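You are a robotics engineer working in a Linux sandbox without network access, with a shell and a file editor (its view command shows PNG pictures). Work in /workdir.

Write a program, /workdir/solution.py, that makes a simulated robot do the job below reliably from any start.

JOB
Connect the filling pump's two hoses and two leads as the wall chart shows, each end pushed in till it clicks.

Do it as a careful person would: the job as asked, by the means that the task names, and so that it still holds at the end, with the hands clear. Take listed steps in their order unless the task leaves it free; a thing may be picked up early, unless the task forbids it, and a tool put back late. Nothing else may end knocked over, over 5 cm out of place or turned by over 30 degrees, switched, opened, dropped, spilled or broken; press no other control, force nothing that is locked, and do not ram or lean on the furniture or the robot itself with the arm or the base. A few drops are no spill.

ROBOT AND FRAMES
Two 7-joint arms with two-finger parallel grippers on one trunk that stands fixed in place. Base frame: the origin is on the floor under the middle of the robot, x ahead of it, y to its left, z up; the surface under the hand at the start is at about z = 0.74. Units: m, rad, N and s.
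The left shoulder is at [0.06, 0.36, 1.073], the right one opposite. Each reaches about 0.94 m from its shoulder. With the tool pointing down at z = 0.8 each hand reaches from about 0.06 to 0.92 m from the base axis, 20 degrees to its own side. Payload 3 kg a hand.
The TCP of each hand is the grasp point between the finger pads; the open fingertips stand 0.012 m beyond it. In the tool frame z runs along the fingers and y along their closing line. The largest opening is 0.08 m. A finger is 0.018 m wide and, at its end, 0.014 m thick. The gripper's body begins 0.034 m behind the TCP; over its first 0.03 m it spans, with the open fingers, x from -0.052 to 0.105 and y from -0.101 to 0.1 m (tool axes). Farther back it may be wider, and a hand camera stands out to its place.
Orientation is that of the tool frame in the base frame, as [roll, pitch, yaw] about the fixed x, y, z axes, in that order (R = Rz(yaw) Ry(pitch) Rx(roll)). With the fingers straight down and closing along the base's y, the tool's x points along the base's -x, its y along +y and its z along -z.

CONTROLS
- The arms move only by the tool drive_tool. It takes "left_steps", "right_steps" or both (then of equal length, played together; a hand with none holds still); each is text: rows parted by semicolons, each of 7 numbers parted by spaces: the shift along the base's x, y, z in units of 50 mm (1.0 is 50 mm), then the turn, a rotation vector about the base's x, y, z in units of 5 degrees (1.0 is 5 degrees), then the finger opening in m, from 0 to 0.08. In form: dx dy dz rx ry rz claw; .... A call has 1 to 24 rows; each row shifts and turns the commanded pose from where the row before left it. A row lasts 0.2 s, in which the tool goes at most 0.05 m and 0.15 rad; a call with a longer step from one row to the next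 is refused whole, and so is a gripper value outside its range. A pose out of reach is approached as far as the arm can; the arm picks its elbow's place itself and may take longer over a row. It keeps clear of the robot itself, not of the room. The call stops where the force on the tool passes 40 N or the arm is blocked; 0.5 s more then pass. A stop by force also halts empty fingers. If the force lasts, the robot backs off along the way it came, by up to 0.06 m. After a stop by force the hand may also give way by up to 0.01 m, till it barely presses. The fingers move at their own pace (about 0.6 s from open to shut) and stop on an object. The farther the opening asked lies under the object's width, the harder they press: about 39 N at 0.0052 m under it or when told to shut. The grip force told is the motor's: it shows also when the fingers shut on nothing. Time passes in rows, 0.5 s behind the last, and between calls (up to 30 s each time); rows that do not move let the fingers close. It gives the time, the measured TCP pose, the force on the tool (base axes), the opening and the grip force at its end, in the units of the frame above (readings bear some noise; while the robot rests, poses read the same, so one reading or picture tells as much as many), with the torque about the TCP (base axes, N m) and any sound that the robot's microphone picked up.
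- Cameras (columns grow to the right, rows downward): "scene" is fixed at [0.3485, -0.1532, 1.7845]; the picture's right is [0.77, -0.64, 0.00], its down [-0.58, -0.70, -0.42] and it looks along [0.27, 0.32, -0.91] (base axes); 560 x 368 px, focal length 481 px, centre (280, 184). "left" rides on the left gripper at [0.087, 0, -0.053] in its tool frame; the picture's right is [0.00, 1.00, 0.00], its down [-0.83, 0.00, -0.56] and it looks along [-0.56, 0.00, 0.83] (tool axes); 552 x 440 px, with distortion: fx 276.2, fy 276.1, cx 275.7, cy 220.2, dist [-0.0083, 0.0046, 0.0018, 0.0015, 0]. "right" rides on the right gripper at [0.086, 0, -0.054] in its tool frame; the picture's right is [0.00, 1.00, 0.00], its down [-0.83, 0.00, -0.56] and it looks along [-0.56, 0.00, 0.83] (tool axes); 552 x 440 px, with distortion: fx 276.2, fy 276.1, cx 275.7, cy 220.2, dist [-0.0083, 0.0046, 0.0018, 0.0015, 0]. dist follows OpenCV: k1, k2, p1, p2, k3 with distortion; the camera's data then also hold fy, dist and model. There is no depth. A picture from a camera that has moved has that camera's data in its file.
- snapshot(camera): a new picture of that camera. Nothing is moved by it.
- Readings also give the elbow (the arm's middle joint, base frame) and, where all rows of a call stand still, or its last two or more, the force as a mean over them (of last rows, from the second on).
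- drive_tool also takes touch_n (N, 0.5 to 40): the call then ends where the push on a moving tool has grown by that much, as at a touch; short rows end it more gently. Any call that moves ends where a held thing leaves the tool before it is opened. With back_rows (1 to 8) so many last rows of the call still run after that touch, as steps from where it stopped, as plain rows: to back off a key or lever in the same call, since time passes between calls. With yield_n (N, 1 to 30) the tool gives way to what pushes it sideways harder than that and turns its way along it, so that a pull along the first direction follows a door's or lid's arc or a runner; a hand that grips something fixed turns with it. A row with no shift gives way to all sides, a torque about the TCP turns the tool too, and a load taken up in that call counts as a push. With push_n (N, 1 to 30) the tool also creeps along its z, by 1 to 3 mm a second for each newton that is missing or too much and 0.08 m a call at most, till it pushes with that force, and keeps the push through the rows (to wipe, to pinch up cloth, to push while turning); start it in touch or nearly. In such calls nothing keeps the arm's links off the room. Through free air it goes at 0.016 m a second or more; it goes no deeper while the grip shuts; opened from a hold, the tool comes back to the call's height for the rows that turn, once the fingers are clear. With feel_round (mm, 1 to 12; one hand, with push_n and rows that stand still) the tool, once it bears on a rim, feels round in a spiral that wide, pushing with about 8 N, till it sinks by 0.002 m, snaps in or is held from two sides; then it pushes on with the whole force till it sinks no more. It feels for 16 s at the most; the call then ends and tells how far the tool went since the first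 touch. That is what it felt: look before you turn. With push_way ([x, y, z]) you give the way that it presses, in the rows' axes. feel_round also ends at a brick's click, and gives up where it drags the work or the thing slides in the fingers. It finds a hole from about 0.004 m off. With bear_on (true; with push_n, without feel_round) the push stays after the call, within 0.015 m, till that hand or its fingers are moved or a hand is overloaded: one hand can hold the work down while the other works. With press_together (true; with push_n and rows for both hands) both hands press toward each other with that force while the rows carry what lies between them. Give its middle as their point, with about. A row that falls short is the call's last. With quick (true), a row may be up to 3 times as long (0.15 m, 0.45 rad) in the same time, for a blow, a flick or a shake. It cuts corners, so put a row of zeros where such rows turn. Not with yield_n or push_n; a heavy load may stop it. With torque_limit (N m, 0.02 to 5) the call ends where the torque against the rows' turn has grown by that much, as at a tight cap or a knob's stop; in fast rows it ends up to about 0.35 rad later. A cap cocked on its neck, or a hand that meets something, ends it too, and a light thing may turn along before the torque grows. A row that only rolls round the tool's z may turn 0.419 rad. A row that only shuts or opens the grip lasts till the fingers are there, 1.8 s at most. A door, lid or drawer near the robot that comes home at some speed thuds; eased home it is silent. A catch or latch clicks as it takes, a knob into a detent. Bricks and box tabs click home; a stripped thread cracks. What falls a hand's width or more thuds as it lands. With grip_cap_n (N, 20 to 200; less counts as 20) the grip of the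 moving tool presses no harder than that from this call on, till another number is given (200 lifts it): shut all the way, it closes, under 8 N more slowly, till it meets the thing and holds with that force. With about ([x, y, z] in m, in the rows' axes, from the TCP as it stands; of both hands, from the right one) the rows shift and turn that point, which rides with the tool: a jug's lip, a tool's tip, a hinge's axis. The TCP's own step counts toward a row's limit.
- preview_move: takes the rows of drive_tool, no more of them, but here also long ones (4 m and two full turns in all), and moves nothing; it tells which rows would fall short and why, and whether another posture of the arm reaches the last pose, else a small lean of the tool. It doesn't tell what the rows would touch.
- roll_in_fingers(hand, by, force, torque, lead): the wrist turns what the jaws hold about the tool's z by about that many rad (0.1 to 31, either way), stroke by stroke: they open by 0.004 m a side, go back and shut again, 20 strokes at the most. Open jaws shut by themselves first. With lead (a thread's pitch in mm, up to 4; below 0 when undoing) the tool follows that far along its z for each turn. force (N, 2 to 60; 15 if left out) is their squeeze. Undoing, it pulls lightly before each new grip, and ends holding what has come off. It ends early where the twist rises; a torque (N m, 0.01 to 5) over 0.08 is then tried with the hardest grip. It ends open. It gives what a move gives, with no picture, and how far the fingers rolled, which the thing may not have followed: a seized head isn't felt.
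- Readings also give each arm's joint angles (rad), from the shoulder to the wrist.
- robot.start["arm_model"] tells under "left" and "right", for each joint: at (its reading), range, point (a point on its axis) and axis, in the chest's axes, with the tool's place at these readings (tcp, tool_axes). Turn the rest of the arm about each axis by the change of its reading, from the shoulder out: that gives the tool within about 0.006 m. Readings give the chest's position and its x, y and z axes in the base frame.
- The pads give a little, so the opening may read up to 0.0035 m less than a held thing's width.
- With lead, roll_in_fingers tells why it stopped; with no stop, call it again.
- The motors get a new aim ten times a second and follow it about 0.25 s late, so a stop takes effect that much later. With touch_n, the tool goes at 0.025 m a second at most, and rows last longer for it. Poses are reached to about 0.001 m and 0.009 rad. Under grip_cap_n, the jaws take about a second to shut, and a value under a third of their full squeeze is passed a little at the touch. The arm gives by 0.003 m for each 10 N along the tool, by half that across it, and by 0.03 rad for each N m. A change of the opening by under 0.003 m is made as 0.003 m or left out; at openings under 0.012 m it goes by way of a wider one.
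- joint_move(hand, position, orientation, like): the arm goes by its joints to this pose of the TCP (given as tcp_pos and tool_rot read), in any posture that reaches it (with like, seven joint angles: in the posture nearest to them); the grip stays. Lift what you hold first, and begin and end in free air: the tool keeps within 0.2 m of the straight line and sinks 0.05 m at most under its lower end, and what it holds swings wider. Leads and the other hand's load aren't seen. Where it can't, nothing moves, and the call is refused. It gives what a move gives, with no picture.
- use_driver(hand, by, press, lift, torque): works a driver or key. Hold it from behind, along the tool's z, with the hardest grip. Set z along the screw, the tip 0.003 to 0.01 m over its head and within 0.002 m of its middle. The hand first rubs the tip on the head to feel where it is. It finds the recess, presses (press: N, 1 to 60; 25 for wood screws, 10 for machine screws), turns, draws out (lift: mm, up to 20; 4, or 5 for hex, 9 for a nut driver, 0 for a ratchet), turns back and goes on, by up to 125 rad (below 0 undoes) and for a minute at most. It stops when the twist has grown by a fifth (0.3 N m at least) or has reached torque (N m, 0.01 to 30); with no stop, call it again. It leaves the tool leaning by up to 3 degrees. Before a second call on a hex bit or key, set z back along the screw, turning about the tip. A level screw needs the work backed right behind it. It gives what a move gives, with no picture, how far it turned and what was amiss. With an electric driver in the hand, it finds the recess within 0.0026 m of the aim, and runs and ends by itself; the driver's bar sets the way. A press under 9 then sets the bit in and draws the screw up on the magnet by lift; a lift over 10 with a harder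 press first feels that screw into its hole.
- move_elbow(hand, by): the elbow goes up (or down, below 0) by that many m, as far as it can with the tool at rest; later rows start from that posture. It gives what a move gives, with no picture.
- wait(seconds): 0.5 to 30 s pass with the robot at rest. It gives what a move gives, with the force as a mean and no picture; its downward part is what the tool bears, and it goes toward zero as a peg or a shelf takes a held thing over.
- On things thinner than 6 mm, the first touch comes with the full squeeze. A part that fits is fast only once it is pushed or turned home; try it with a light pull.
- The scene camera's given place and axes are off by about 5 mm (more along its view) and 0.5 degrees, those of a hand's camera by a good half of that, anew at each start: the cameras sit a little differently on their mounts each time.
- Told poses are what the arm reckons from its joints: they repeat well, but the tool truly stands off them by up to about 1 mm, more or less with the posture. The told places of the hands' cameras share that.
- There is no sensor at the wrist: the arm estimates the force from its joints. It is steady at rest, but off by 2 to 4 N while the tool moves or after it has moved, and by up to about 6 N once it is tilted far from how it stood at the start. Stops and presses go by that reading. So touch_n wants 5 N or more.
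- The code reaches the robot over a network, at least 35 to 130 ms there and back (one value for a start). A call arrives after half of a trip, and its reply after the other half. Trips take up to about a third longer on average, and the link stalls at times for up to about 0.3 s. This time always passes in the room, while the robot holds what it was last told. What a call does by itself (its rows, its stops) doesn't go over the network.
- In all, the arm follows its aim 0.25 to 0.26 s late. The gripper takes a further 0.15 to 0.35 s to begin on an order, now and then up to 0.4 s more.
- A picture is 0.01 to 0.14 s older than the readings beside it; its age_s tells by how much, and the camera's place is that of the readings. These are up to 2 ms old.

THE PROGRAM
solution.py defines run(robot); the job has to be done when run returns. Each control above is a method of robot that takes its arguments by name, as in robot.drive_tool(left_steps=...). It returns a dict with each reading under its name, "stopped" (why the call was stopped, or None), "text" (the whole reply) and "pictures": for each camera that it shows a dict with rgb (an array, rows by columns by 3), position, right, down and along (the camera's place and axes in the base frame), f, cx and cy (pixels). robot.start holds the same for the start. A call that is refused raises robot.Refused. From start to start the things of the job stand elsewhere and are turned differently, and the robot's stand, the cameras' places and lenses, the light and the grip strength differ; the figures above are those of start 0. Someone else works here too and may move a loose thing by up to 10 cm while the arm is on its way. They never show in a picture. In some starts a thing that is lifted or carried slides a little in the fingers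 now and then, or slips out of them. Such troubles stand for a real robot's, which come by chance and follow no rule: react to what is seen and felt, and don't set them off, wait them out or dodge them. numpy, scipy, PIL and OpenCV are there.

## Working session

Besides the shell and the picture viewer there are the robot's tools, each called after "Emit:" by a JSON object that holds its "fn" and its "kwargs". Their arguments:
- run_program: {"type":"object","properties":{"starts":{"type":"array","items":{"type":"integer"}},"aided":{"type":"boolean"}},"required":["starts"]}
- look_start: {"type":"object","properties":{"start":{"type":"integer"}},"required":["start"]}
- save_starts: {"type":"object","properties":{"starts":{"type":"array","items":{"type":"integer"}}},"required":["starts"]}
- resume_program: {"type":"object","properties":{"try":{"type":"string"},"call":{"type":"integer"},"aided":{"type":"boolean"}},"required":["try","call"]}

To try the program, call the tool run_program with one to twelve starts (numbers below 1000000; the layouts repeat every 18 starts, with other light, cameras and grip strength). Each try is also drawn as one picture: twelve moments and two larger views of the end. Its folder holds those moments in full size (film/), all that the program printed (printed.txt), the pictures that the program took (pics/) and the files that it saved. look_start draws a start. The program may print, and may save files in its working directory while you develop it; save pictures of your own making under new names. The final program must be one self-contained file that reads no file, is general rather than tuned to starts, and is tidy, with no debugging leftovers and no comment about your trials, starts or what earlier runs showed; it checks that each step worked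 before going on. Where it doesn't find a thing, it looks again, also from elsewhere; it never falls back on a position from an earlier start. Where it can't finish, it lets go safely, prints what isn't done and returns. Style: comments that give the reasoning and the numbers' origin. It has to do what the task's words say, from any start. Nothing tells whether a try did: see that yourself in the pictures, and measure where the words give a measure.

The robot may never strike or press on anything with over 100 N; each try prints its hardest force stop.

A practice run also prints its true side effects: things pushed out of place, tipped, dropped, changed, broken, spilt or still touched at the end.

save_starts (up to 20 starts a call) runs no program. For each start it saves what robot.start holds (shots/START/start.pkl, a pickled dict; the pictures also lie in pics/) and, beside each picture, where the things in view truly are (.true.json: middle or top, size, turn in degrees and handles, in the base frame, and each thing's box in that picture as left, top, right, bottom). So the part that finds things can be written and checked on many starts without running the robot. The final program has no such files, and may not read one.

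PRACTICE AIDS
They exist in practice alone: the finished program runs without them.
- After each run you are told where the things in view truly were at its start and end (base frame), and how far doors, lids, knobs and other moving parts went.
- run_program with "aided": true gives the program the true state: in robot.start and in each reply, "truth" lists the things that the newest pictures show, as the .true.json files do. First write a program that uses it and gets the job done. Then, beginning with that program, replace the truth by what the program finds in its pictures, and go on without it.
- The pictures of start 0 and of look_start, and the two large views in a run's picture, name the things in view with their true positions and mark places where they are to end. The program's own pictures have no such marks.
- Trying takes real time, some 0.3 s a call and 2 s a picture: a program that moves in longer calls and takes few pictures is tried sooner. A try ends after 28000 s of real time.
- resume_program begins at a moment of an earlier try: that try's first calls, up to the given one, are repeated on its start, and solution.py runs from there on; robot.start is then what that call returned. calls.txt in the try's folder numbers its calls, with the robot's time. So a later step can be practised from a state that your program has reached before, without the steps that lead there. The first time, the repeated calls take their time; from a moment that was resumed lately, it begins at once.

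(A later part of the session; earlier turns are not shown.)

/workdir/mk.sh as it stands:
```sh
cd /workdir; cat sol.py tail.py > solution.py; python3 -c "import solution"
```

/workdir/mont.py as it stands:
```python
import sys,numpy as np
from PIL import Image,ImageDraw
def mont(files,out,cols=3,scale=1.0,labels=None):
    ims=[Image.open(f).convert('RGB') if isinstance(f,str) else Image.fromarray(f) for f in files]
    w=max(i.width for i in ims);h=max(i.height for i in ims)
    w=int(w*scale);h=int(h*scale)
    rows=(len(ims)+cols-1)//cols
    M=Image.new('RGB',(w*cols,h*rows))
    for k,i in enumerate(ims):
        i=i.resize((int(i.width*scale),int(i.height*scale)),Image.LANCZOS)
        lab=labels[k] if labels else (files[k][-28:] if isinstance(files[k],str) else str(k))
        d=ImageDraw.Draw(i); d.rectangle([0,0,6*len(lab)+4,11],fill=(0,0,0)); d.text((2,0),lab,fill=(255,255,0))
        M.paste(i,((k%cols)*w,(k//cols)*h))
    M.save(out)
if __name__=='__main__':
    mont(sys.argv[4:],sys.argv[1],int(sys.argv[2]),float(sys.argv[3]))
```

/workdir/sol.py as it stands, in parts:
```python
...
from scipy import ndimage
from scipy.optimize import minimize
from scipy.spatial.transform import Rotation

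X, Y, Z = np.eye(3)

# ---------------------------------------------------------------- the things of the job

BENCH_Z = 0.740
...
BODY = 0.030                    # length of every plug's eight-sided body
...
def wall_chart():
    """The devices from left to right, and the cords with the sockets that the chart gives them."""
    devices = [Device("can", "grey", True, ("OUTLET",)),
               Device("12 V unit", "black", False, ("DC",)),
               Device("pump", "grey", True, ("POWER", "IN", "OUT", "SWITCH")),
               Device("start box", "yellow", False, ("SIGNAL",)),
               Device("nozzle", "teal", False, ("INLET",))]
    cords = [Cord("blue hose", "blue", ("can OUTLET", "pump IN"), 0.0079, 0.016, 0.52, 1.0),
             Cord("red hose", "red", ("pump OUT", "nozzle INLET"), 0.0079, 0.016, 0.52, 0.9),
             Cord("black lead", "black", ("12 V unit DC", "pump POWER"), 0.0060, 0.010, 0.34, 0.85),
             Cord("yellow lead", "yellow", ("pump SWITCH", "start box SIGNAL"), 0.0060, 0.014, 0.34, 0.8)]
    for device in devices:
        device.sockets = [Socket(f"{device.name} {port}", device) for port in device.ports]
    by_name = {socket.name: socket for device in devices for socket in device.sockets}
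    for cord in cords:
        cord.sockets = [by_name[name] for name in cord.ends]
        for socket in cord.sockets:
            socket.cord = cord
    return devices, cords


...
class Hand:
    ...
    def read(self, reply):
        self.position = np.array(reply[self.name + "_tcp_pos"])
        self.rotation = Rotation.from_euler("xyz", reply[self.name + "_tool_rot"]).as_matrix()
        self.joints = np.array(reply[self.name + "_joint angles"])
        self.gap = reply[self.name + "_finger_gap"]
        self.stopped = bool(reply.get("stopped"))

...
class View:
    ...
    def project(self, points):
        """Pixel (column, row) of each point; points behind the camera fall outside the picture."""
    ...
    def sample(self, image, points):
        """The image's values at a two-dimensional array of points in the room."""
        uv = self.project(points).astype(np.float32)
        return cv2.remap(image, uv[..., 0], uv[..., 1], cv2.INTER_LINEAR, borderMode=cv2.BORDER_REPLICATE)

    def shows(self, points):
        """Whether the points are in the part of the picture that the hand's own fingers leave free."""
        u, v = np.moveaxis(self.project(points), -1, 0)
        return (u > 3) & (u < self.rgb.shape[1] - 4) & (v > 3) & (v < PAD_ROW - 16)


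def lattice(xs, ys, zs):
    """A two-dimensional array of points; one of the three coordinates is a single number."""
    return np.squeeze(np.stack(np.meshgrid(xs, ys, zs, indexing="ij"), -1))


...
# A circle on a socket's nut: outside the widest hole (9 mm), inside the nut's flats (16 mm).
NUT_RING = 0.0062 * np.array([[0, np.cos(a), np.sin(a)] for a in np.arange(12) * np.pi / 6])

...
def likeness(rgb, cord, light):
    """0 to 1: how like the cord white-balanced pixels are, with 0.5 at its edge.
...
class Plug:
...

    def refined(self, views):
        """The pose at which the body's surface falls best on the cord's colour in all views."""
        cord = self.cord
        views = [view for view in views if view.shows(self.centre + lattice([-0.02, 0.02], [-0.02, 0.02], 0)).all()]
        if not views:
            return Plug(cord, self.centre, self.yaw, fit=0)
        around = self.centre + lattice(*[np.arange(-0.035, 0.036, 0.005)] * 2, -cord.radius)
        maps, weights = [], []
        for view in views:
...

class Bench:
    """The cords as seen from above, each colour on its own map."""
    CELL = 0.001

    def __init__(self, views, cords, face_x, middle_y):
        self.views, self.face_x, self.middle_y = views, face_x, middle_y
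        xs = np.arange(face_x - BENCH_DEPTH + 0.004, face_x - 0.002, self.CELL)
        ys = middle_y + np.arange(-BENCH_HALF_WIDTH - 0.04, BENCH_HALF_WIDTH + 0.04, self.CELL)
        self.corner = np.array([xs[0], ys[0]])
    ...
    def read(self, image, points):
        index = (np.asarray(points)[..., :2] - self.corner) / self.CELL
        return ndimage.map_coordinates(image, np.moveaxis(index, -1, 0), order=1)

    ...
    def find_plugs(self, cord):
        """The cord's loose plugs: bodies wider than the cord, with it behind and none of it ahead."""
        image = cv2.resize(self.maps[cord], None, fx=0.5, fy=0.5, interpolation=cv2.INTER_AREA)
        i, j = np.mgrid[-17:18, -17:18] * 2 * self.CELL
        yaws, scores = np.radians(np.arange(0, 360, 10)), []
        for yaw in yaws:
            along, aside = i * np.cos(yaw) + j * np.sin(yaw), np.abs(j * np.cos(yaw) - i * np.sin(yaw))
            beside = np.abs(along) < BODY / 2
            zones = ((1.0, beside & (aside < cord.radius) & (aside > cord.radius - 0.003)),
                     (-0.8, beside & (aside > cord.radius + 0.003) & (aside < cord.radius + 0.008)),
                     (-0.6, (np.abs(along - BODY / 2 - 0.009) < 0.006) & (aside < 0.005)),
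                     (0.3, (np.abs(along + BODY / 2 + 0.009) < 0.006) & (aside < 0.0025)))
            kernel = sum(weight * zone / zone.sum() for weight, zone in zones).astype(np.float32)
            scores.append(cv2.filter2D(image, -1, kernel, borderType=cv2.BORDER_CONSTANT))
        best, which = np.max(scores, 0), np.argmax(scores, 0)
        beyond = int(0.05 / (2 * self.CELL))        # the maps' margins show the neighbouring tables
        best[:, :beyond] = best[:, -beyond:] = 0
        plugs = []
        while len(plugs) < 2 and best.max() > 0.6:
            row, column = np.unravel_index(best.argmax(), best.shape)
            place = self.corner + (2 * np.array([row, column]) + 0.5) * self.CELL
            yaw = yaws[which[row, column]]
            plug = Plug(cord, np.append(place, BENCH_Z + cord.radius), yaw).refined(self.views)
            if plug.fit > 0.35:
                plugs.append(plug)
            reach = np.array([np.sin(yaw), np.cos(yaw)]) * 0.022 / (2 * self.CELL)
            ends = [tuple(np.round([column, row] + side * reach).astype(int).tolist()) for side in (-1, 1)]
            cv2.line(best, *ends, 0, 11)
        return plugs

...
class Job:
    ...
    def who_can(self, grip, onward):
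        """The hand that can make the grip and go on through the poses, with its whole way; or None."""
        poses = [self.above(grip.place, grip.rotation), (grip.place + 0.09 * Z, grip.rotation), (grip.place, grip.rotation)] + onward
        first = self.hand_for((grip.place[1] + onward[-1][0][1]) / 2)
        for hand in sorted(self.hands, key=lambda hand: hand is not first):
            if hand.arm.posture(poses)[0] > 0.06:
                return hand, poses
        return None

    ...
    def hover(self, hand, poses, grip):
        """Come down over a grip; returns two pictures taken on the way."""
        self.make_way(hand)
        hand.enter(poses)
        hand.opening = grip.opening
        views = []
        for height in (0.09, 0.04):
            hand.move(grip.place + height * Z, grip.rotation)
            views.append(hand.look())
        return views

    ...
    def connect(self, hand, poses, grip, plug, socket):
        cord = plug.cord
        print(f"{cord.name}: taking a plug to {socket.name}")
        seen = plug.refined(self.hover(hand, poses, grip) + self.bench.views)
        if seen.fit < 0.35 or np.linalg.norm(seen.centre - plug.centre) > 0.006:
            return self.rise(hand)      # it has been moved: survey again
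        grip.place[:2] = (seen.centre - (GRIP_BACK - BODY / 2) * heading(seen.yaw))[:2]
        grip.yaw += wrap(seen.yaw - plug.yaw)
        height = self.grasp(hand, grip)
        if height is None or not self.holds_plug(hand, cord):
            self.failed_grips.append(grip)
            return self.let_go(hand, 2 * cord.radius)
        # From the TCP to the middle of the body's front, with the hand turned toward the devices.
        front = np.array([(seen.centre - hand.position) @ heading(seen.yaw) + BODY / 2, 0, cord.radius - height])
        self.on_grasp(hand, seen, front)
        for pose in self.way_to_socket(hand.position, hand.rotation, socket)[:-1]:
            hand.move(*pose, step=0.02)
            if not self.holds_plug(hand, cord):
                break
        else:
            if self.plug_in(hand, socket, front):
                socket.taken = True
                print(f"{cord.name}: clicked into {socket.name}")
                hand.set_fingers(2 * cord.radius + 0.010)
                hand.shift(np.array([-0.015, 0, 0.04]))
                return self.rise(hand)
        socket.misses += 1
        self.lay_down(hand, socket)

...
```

View /workdir/v/a.png

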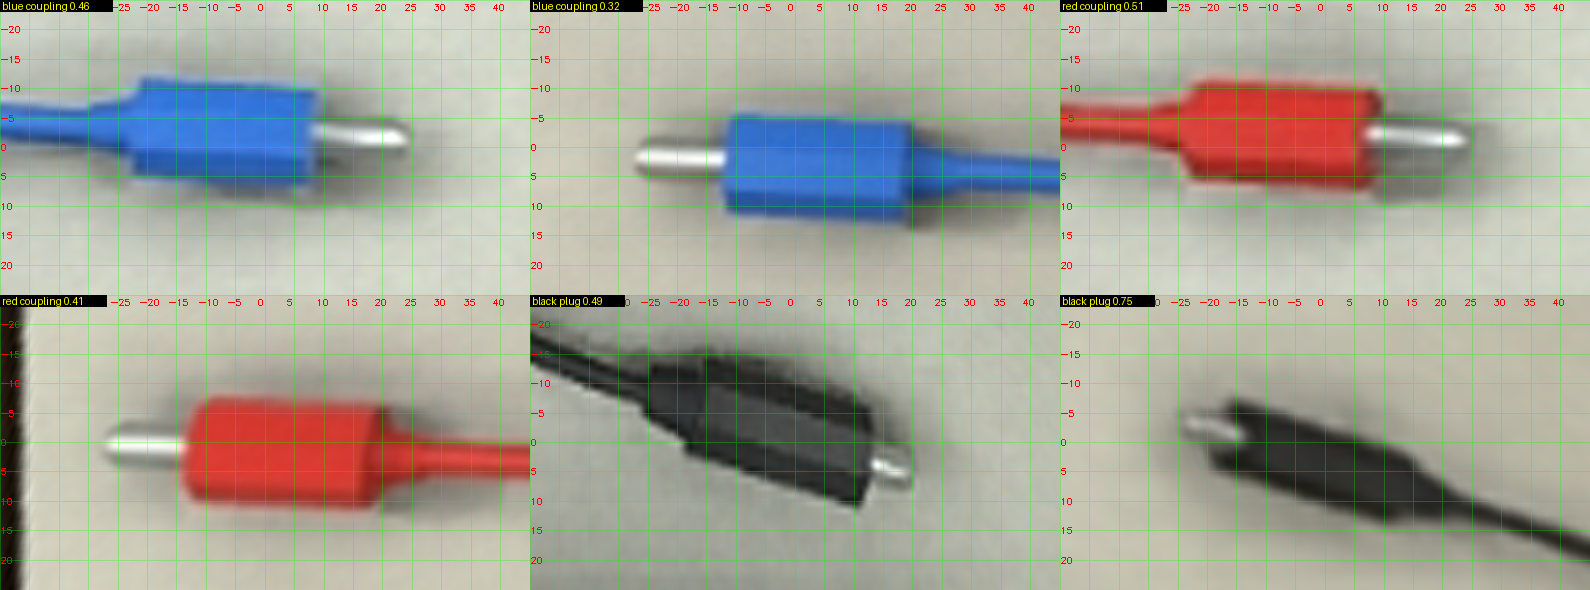

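```bash
cd /workdir; python3 - <<'E'
s=open('sol.py').read()
a=s.index('    def refined(self, views):'); b=s.index('class Bench:')
s=s[:a]+'''    def outline(self, view, pixels):
        """1 at the pixels that the body and the strain relief behind it cover, 0 beside them, soft at the edge."""
        axes = Rotation.from_euler("ZY", [self.yaw, -self.pitch]).as_matrix()
        body = 1.04 * self.cord.radius      # midway between the flats and the corners
        soft = max(0.001 * view.focal[0] / np.linalg.norm(view.origin - self.centre), 2.0)
        outside = []
        for part in (((BODY / 2, body), (-BODY / 2, body)), ((-BODY / 2, 0.0047), (-BODY / 2 - 0.011, 0.003))):
            rims = np.vstack([along * X + radius * CIRCLE for along, radius in part])
            hull = view.project(self.centre + rims @ axes.T)
            hull = hull[cv2.convexHull(hull.astype(np.float32), returnPoints=False)[:, 0]]
            normals = (np.roll(hull, -1, 0) - hull)[:, ::-1] * [1, -1]
            normals /= np.linalg.norm(normals, axis=1, keepdims=True)
            outside.append((pixels @ normals.T - (hull * normals).sum(1)).max(1))
        return np.clip(0.5 - np.min(outside, 0) / soft, 0, 1)

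    def refined(self, views, cords, flat=True):
        """The pose whose outline best matches the cord's colour in the views.

        Only close views from different heights tell whether it lies `flat` on the bench."""
        cord = self.cord
        window = self.centre + lattice(np.arange(-0.024, 0.024, 0.001), np.arange(-0.016, 0.0161, 0.0008), 0) @ \\
            Rotation.from_euler("z", self.yaw).as_matrix().T
        around = self.centre + lattice(*[np.arange(-0.035, 0.036, 0.005)] * 2, -cord.radius)
        seen = []
        for view in views:
            if view.shows(window).all():
                # Looking along the plug, its ends reach beyond their own places on the bench.
                ray = self.centre - view.origin
                slant = np.append(ray[:2], 0) / -ray[2]
                spread = np.sign((window - self.centre) @ slant)[..., None] * cord.radius * Z
                points = window + spread * np.abs((window - self.centre) @ slant)[..., None] / np.abs((window - self.centre) @ slant).max()
                rgb = view.sample(view.rgb, points) / np.percentile(view.sample(view.rgb, around), 60, (0, 1))
                hidden = np.max([likeness(rgb, other, 1) for other in cords if other is not cord and other.colour != "black"], 0)
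                weight = (1 - hidden).ravel() * 0.15 / np.linalg.norm(ray)
                seen.append((view, view.project(points).reshape(-1, 2), likeness(rgb, cord, 1).ravel(), weight))
        if not seen:
            return Plug(cord, self.centre, self.yaw, fit=0)

        def posed(values):
            # In mm: shift in x and y, swing of the ends, and how far the front and the rear are lifted.
            x, y, swing, front, rear = np.pad(values, (0, 5 - len(values))) / 1000
            centre = np.array([self.centre[0] + x, self.centre[1] + y, BENCH_Z + cord.radius + (front + rear) / 2])
            return Plug(cord, centre, self.yaw + 2 * swing / BODY, np.arctan((front - rear) / BODY))

        def misfit(values):
            plug = posed(values)
            return np.concatenate([(plug.outline(view, pixels) - like) * weight for view, pixels, like, weight in seen]
                                  + [0.7 * values[3:]])

        values = least_squares(misfit, np.zeros(3), xtol=0.01, ftol=1e-3, max_nfev=25).x
        if not flat:
            values = least_squares(misfit, np.append(values, [0, 0]), xtol=0.01, ftol=1e-3, max_nfev=25).x
        plug = posed(values)
        shapes = [(plug.outline(view, pixels), like, weight) for view, pixels, like, weight in seen]
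        plug.fit = min((np.minimum(shape, like) @ weight) / (np.maximum(shape, like) @ weight + 1e-6) for shape, like, weight in shapes)
        return plug


'''+s[b:]
s=s.replace('from scipy.optimize import minimize','from scipy.optimize import least_squares')
s=s.replace('''NUT_RING = 0.0062 * np.array([[0, np.cos(a), np.sin(a)] for a in np.arange(12) * np.pi / 6])''','NUT_RING = 0.0062 * CIRCLE')
s=s.replace('X, Y, Z = np.eye(3)\n','X, Y, Z = np.eye(3)\nCIRCLE = np.array([[0, np.cos(a), np.sin(a)] for a in np.arange(12) * np.pi / 6])      # round the x axis\n')
s=s.replace('.refined(self.views)','.refined(self.views, self.maps)').replace('+ self.bench.views)','+ self.bench.views, self.cords, flat=False)')
s=s.replace('0.34, 0.85)','0.34, 0.92)')
open('sol.py','w').write(s)
E
python3 t7.py
```

```text
18 blu0.91(0,-1,-1;0/3)r31 blu0.91(2,-1,-0;0/0)D red0.86(0,-2,-0;0/0)D red0.84(1,1,-0;0/0)D bla0.78(-1,-1,-1;0/2)r47 bla0.83(1,1,0;0/0)r0 yel0.80(0,1,0;0/0)r9000 yel0.90(0,-2,0;0/0)r0 -> connect left pump OUT 2.3 2.9
19 blu0.87(2,-0,-0;0/0)D blu0.89(-2,-1,-0;0/0)D red0.89(-1,-1,-0;0/0)r0 red0.89(1,1,-0;0/0)D bla0.81(-1,-1,0;0/0)r175 bla0.82(2,1,0;0/0)r31 yel0.91(2,1,0;0/0)D yel0.81(-2,-2,0;0/0)r9000 -> connect left pump IN 1.5 1.4
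20 blu0.89(-2,-0,-0;0/1)D blu0.92(-2,0,-0;0/0)D red0.74(-2,1,-0;0/0)r127 red0.87(-2,0,-0;0/0)D bla0.79(-2,1,0;0/0)D bla0.65(-2,0,-2;0/7)r9000 yel0.78(1,-0,-1;0/2)D yel0.51(-96,35,0;0/0)r9000 -> connect right pump IN 1.6 1.3
21 blu0.93(-0,0,-0;0/0)D blu0.89(2,-0,-0;0/0)r0 red0.89(3,-0,-0;0/0)D red0.83(-1,0,-0;0/0)r31 bla0.83(1,0,0;0/0)D bla0.82(-0,0,0;0/0)r31 yel0.91(2,0,0;0/0)D yel0.83(-2,1,0;0/0)r0 -> connect right start box SIGNAL 1.6 1.5
22 blu0.91(1,1,-0;0/0)D blu0.92(-0,-2,-0;0/1)D red0.86(1,1,-0;0/0)r0 red0.86(-0,-1,-0;0/0)r47 bla0.84(-0,-1,0;0/0)D bla0.78(1,1,0;0/0)r31 yel0.91(1,1,-1;0/3)r207 yel0.84(-1,-2,0;0/0)r143 -> connect left 12 V unit DC 1.6 1.3
23 blu0.91(1,2,-0;0/0)r0 blu0.90(-3,-2,-0;0/0)D red0.92(1,1,-0;0/0)D red0.84(-3,-1,-0;0/0)r47 bla0.79(2,1,0;0/0)D bla0.84(-3,-2,0;0/0)D yel0.92(1,2,0;0/0)D yel0.77(-3,-1,0;0/0)r239 -> connect left pump POWER 1.9 1.6
24 blu0.90(-1,-1,-0;0/0)D blu0.83(3,-0,-0;0/0)D red0.87(-1,-2,-0;0/0)D red0.77(5,2,-4;0/1)r111 bla0.74(2,1,0;0/0)D bla0.82(-1,-1,0;0/0)D yel0.86(3,1,0;0/0)r0 yel0.85(-3,-1,0;0/0)r0 -> connect left pump IN 1.8 2.0
25 blu0.90(-1,1,-0;0/0)D blu0.82(0,-0,-0;0/0)r31 red0.90(1,1,-0;0/0)D red0.85(-1,0,-0;0/0)r127 bla0.83(-1,1,0;0/0)D bla0.68(-0,3,-7;0/-1)r0 yel0.57(-28,81,0;0/0)r9000 yel0.91(1,1,0;0/0)r31 -> connect left 12 V unit DC 2.2 1.8
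26 blu0.87(-2,-1,-0;0/0)D blu0.91(1,1,-0;0/0)D red0.87(-1,-1,-1;0/0)D red0.92(1,0,-1;0/0)D bla0.80(-1,-2,0;0/0)r9000 bla0.87(0,2,0;0/0)D yel0.56(160,-36,0;0/0)r9000 yel0.86(-2,-3,0;0/0)D -> connect right start box SIGNAL 2.1 2.1
```

```bash
cd /workdir; python3 - <<'E'
s=open('sol.py').read()
a=s.index('    def outline(self, view, pixels):'); b=s.index('class Bench:')
s=s[:a]+'''    def outside(self, view, pixels):
        """How far (m) the pixels lie outside the outline of the body and the strain relief behind it."""
        axes = Rotation.from_euler("ZY", [self.yaw, -self.pitch]).as_matrix()
        body = 1.04 * self.cord.radius      # midway between the flats and the corners
        distances = []
        for part in (((BODY / 2, body), (-BODY / 2, body)), ((-BODY / 2, 0.0047), (-BODY / 2 - 0.011, 0.003))):
            rims = np.vstack([along * X + radius * CIRCLE for along, radius in part])
            hull = view.project(self.centre + rims @ axes.T)
            hull = hull[cv2.convexHull(hull.astype(np.float32), returnPoints=False)[:, 0]]
            normals = (np.roll(hull, -1, 0) - hull)[:, ::-1] * [1, -1]
            normals /= np.linalg.norm(normals, axis=1, keepdims=True)
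            distances.append((pixels @ normals.T - (hull * normals).sum(1)).max(1))
        return np.min(distances, 0) * view.pixel_size(self.centre)

    def evidence(self, view, cords):
        """The pixels round the plug, how like its colour they are, and how far they can be trusted."""
        span = np.arange(-0.032, 0.032, 0.0008)
        points = self.centre + lattice(span, span, 0) @ view.axes
        pixels = view.project(points).reshape(-1, 2)
        ground = self.centre + lattice(*[np.arange(-0.035, 0.036, 0.005)] * 2, -self.cord.radius)
        bench = np.percentile(view.sample(view.rgb, ground), 60, (0, 1))
        near = (self.outside(view, pixels) < 0.006) & view.shows(points).ravel()
        rgb = view.sample(view.rgb, points).reshape(-1, 3)[near] / bench
        # Where another cord shows, it may lie over the plug. Black can't be told from shade so simply.
        hidden = np.max([likeness(rgb, cord, 1) for cord in cords if cord is not self.cord and cord.colour != "black"], 0)
        return pixels[near], likeness(rgb, self.cord, 1), 1 - hidden

    def refined(self, views, cords, flat=True):
        """The pose whose outline best matches the cord's colour in the views.

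        Only close views from different heights tell whether it lies `flat` on the bench."""
        seen = [(view, *self.evidence(view, cords)) for view in views
                if view.shows(self.centre + lattice([-0.015, 0.015], [-0.015, 0.015], 0)).all()]
        if not seen:
            return Plug(self.cord, self.centre, self.yaw, fit=0)

        def posed(values):
            # In mm: shift in x and y, swing of the ends, and how far the front and the rear are lifted.
            x, y, swing, front, rear = np.pad(values, (0, 5 - len(values))) / 1000
            centre = np.array([self.centre[0] + x, self.centre[1] + y, BENCH_Z + self.cord.radius + (front + rear) / 2])
            return Plug(self.cord, centre, self.yaw + 2 * swing / BODY, np.arctan((front - rear) / BODY))

        def outlines(values):
            plug = posed(values)
            for view, pixels, like, trust in seen:
                blur = max(0.0016, 2 * view.pixel_size(self.centre))
                yield np.clip(0.5 - plug.outside(view, pixels) / blur, 0, 1), like, trust

        def misfit(values):
            return np.concatenate([(outline - like) * trust for outline, like, trust in outlines(values)] + [0.7 * values[3:]])

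        values = least_squares(misfit, np.zeros(3), xtol=0.01, ftol=1e-3, max_nfev=25).x
        if not flat:
            values = least_squares(misfit, np.append(values, [0, 0]), xtol=0.01, ftol=1e-3, max_nfev=25).x
        plug = posed(values)
        plug.fit = min(np.minimum(outline, like) @ trust / (np.maximum(outline, like) @ trust + 1e-6)
                       for outline, like, trust in outlines(values))
        return plug


'''+s[b:]
s=s.replace('''    def shows(self, points):''','''    def pixel_size(self, point):
        return (point - self.origin) @ self.axes[2] / self.focal[0]

    def shows(self, points):''')
s=s.replace('seen = plug.refined(self.hover(hand, poses, grip) + self.bench.views, self.cords, flat=False)','seen = plug.refined(self.hover(hand, poses, grip), self.cords, flat=False)')
s=s.replace('for height in (0.09, 0.04):','for height in (0.13, 0.08, 0.04):').replace('(grip.place + 0.09 * Z, grip.rotation)','(grip.place + 0.13 * Z, grip.rotation)').replace('returns two pictures','returns the pictures')
s=s.replace('plug.fit > 0.35','plug.fit > 0.5').replace('seen.fit < 0.35 or np.linalg.norm(seen.centre - plug.centre) > 0.006','seen.fit < 0.5 or np.linalg.norm(seen.centre - plug.centre) > 0.008')
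open('sol.py','w').write(s)
E
python3 t7.py | head -3; sh mk.sh
```

```text
18 blu0.79(-1,-1,-1;0/3)r31 blu0.86(2,-1,-0;0/0)D red0.86(-0,-2,-0;0/0)D red0.83(1,1,-0;0/0)D bla0.78(-2,-1,-1;0/2)r47 bla0.81(1,1,0;0/0)r0 yel0.78(0,1,0;0/0)r9000 yel0.87(-0,-2,0;0/0)r0 -> connect left pump OUT 1.5 3.0
19 blu0.86(2,-0,-0;0/0)D blu0.86(-2,-1,-0;0/0)D red0.84(-1,-1,-0;0/0)r0 red0.85(1,1,-0;0/0)D bla0.79(-1,-1,0;0/0)r175 bla0.82(1,1,0;0/0)r31 yel0.88(2,1,0;0/0)D yel0.81(-3,-2,0;0/0)r9000 -> connect left pump IN 2.3 2.5
20 blu0.71(-1,-0,-0;0/1)D blu0.90(-2,0,-0;0/0)D red0.73(-2,1,-0;0/0)r143 red0.87(-2,0,-0;0/0)D bla0.77(-3,1,0;0/0)D bla0.63(-3,0,-2;0/7)r9000 yel0.74(1,-0,-1;0/2)D yel0.58(-99,31,0;0/0)r9000 -> connect right pump IN 2.3 2.5
```

Emit:
{"fn": "run_program", "kwargs": {"starts": [19], "aided": true}}

```text
start 19: the program ran to its end; ended at 1396 s after 948 calls; force stops 0; side effects: suction hose a on the floor; suction hose b on the floor; picture: runs/010_start19/film.png
truly, at the start (base frame, m): blue hose middle [0.457, 0.138, 0.744]; blue coupling middle [0.448, 0.421, 0.748], turned -161.0 degrees; blue coupling middle [0.468, -0.145, 0.748], turned -119.0 degrees; red hose middle [0.576, 0.187, 0.744]; red coupling middle [0.631, 0.465, 0.748], turned -150.0 degrees; red coupling middle [0.521, -0.091, 0.748], turned -36.0 degrees; black lead middle [0.61, 0.149, 0.744]; black plug middle [0.631, 0.336, 0.746], turned 67.0 degrees; black plug middle [0.594, -0.04, 0.746], turned 170.0 degrees; yellow lead middle [0.617, 0.056, 0.744]; yellow plug middle [0.62, 0.247, 0.746], turned -15.0 degrees; yellow plug middle [0.605, -0.134, 0.746], turned 166.0 degrees; yellow switch box middle [0.745, -0.097, 0.787], turned -105.0 degrees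; nozzle stand middle [0.731, -0.23, 0.853], turned -90.0 degrees; filling pump middle [0.776, 0.105, 0.817], turned -90.0 degrees; white supply can middle [0.751, 0.427, 0.838], turned -90.0 degrees
truly, at the end (base frame, m): blue hose middle [0.43, 0.12, 0.011]; blue coupling middle [0.249, 0.068, 0.024], turned 18.0 degrees; red hose middle [0.474, -0.024, 0.736]; red coupling middle [0.714, 0.076, 0.79], turned 113.0 degrees; red coupling middle [0.322, -0.119, 0.565], turned 20.0 degrees; black lead middle [0.631, 0.172, 0.789]; black plug middle [0.67, 0.024, 0.75], turned 53.0 degrees; black plug middle [0.712, 0.311, 0.79], turned 90.0 degrees; yellow lead middle [0.632, 0.0, 0.791]; yellow plug middle [0.714, 0.018, 0.79], turned 90.0 degrees; yellow plug middle [0.714, -0.095, 0.79], turned -78.0 degrees; tester spray middle [0.376, -0.702, 0.779], turned -90.0 degrees; yellow cloth middle [0.529, -0.498, 0.758], its own corners [[0.487, -0.56, 0.743], [0.463, -0.434, 0.764], [0.56, -0.522, 0.782], [0.589, -0.623, 0.742]], 27% lying open; white tester jar middle [0.496, -0.732, 0.766], turned -90.0 degrees; teal balm jar middle [0.531, 0.756, 0.757], turned 170.0 degrees
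clicks 4 takes 9 moves 18 aims 19 odd 7 cpu 183 [' 947 Stopped: no loose plug is to be seen', ' 949 Not done: the blue hose is not in can OUTLET.']
```

```bash
cd /workdir; head -90 runs/010_start19/dev.txt | cut -c1-200; python3 mont.py v/a.png 3 0.62 $(ls runs/010_start19/bench*.jpg | head -18)
```

```text
  20 push nozzle 0.6760 -> 0.7220 False
  26 push start box 0.6925 -> 0.7220 True
  33 push can 0.6970 -> 0.7220 True
  34       !! move left short [114.4 -56.4 -31.1] at [ 474.4  463.6 1028.9] stopped False
  40 push nozzle 0.7220 -> 0.7218 True
  47 push 12 V unit 0.7225 -> 0.7219 True
  53 push pump 0.7225 -> 0.7221 True
  71 survey 1
  71 red hose: moving a plug to a free spot
  83    grip l [631.4 456.3 754.7] yaw 54 tilt 26 open 42 behind 0.0 height 16.0 z 756.5 gap 16.0
  99 survey 2
  99 red hose: taking a plug to pump OUT
 111    grip l [576.7 430.2 754.9] yaw 63 tilt 30 open 31 behind None height 15.9 z 756.3 gap 15.8
 112    grasp l yaw 63 lift 0.0 pitch 4.1 fit 0.84 front [26.8  0.  -8. ] gap 15.8 err along/side/z [ 1.7 -1.1 -1.1] tilt 91 z 9 -> 91 z 9
 120    aim hole-survey [-1.   1.1  0.1] true-believed [-1.6 -0.3 -0.1] true z-790 0 tilt 91
 121       push 9 to face -36.9 stopped False click False gap 15.5
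 122       push 24 to face -25.1 stopped False click True gap 15.5
 122 red hose: clicked into pump OUT
 124       !! move left short [6.2 0.7 0.6] at [688.   76.2 838.2] stopped False
 132 survey 3
 132 black lead: moving a plug to a free spot
 144    grip r [598.7  -6.  753.1] yaw 84 tilt 8 open 14 behind 0.031 height 14.1 z 754.5 gap 2.5
 160 survey 4
 160 black lead: taking a plug to pump POWER
 172    grip l [540.   -7.7 754.9] yaw -140 tilt 30 open 27 behind None height 15.7 z 756.4 gap 11.8
 173    grasp l yaw -140 lift 0.8 pitch 11.5 fit 0.74 front [27.2  0.  -9.7] gap 11.8 err along/side/z [-2.4  0.2 -0.2] tilt 90 z 7 -> 90 z 7
 181    aim hole-survey [-1.   2.7 -0.1] true-believed [ 3.  -0.6  1.6] true z-790 1 tilt 97
 182       push 9 to face -39.7 stopped True click False gap 11.8
 186    aim hole-survey [-1.   2.7 -0.1] true-believed [ 3.  -0.3  0.9] true z-790 3 tilt 95
 187       push 9 to face -39.8 stopped True click False gap 11.8
 191    aim hole-survey [-1.   2.7 -0.1] true-believed [ 3.1 -0.1  0.7] true z-790 -2 tilt 95
 192       push 9 to face -35.8 stopped True click False gap 11.8
 209 survey 5
 209 yellow lead: taking a plug to start box SIGNAL
 221    grip r [ 604.4 -124.3  754.9] yaw -97 tilt 30 open 27 behind None height 16.0 z 756.1 gap 12.0
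 222    grasp r yaw -97 lift 0.7 pitch -0.3 fit 0.81 front [ 27.4   0.  -10. ] gap 12.0 err along/side/z [ 2.2  0.4 -0.3] tilt 91 z 7 -> 91 z 7
 229    aim hole-survey [-1.   0.9 -0.3] true-believed [-2.9 -0.2 -0.6] true z-790 -1 tilt 91
 230       push 9 to face -35.5 stopped False click False gap 12.0
 231       push 24 to face -24.5 stopped False click True gap 12.0
 231 yellow lead: clicked into start box SIGNAL
 241 survey 6
 241 black lead: moving a plug to a free spot
 253    grip l [623.2 297.9 754.7] yaw 59 tilt 26 open 37 behind 0.0 height 15.9 z 756.3 gap 12.0
 269 survey 7
 269 black lead: taking a plug to 12 V unit DC
 281    grip l [584.1 289.5 754.9] yaw 65 tilt 30 open 35 behind None height 16.0 z 756.4 gap 11.8
 282    grasp l yaw 80 lift 0.8 pitch 12.6 fit 0.73 front [ 27.1   0.  -10. ] gap 11.8 err along/side/z [-4.7  5.3 -0.2] tilt 87 z 7 -> 87 z 7
 290    aim hole-survey [-1.   1.5  0.1] true-believed [4.7 0.7 0.5] true z-790 1 tilt 87
 291       push 9 to face -38.0 stopped True click False gap 11.8
 295    aim hole-survey [-1.   1.5  0.1] true-believed [ 4.2 -0.3  0.6] true z-790 3 tilt 87
 296       push 9 to face -38.1 stopped True click False gap 11.8
 301    aim hole-survey [-1.   1.5  0.1] true-believed [ 4.6 -0.2  0.2] true z-790 -2 tilt 85
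 302       push 9 to face -41.3 stopped True click False gap 11.8
 319 survey 8
 319 yellow lead: moving a plug to a free spot
 331    grip l [605.2 199.9 753.1] yaw 82 tilt 8 open 26 behind 0.0 height 14.3 z 754.7 gap 12.0
 348 survey 9
 348 blue hose: moving a plug to a free spot
 360    grip l [451.5 397.5 753.1] yaw 84 tilt 8 open 30 behind 0.0 height 14.5 z 755.0 gap 15.8
 376 survey 10
 376 blue hose: moving a plug to a free spot
 388    grip l [484.3 386.9 753.1] yaw 59 tilt 8 open 30 behind 0.0 height 14.2 z 754.8 gap 15.8
 404 survey 11
 404 blue hose: moving a plug to a free spot
 416    grip l [512.1 371.9 753.1] yaw 52 tilt 8 open 30 behind 0.0 height 14.0 z 754.5 gap 15.8
 432 survey 12
 432 blue hose: taking a plug to pump IN
 444    grip l [538.1 353.  754.9] yaw -142 tilt 30 open 31 behind None height 15.9 z 756.2 gap 15.8
 445    grasp l yaw -142 lift 1.3 pitch -21.5 fit 0.51 front [26.6  0.  -8. ] gap 15.8 err along/side/z [23.5 -0.2  0.2] tilt 90 z 9 -> 90 z 9
 453    aim hole-survey [-1.   2.4  0.4] true-believed [-25.3  -0.7   0.6] true z-790 1 tilt 91
 454       push 9 to face -36.4 stopped False click False gap 15.8
 455       push 24 to face -23.9 stopped False click False gap 15.8
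 456       !! move left short [ 6.5 -1.8 -1.4] at [680.9 134.  798. ] stopped False
 460    aim hole-survey [-1.   2.4  0.4] true-believed [-25.4  -0.2   0.4] true z-790 3 tilt 91
 461       push 9 to face -36.5 stopped False click False gap 15.8
 462       push 24 to face -24.2 stopped False click False gap 15.8
 463       !! move left short [ 6.4 -1.3 -1.3] at [680.8 134.6 800.5] stopped False
 466    aim hole-survey [-1.   2.4  0.4] true-believed [-25.5  -0.4   0.1] true z-790 -2 tilt 91
 467       push 9 to face -35.2 stopped False click False gap 15.8
 468       push 24 to face -25.6 stopped False click False gap 15.8
 485 survey 13
 485 blue hose: moving a plug to a free spot
 497    grip l [515.5 146.7 753.1] yaw -11 tilt 8 open 30 behind 0.0 height 14.2 z 754.6 gap 15.5
 513 survey 14
 513 blue hose: moving a plug to a free spot
 525    grip l [520.7 199.2 753.1] yaw -12 tilt 8 open 24 behind 0.0 height 14.0 z 754.6 gap 16.3
 541 survey 15
 541 black lead: moving a plug to a free spot
 553    grip l [479.2  60.8 753.1] yaw -18 tilt 8 open 26 behind 0.0 height 13.9 z 754.7 gap 12.5
 569 survey 16
```

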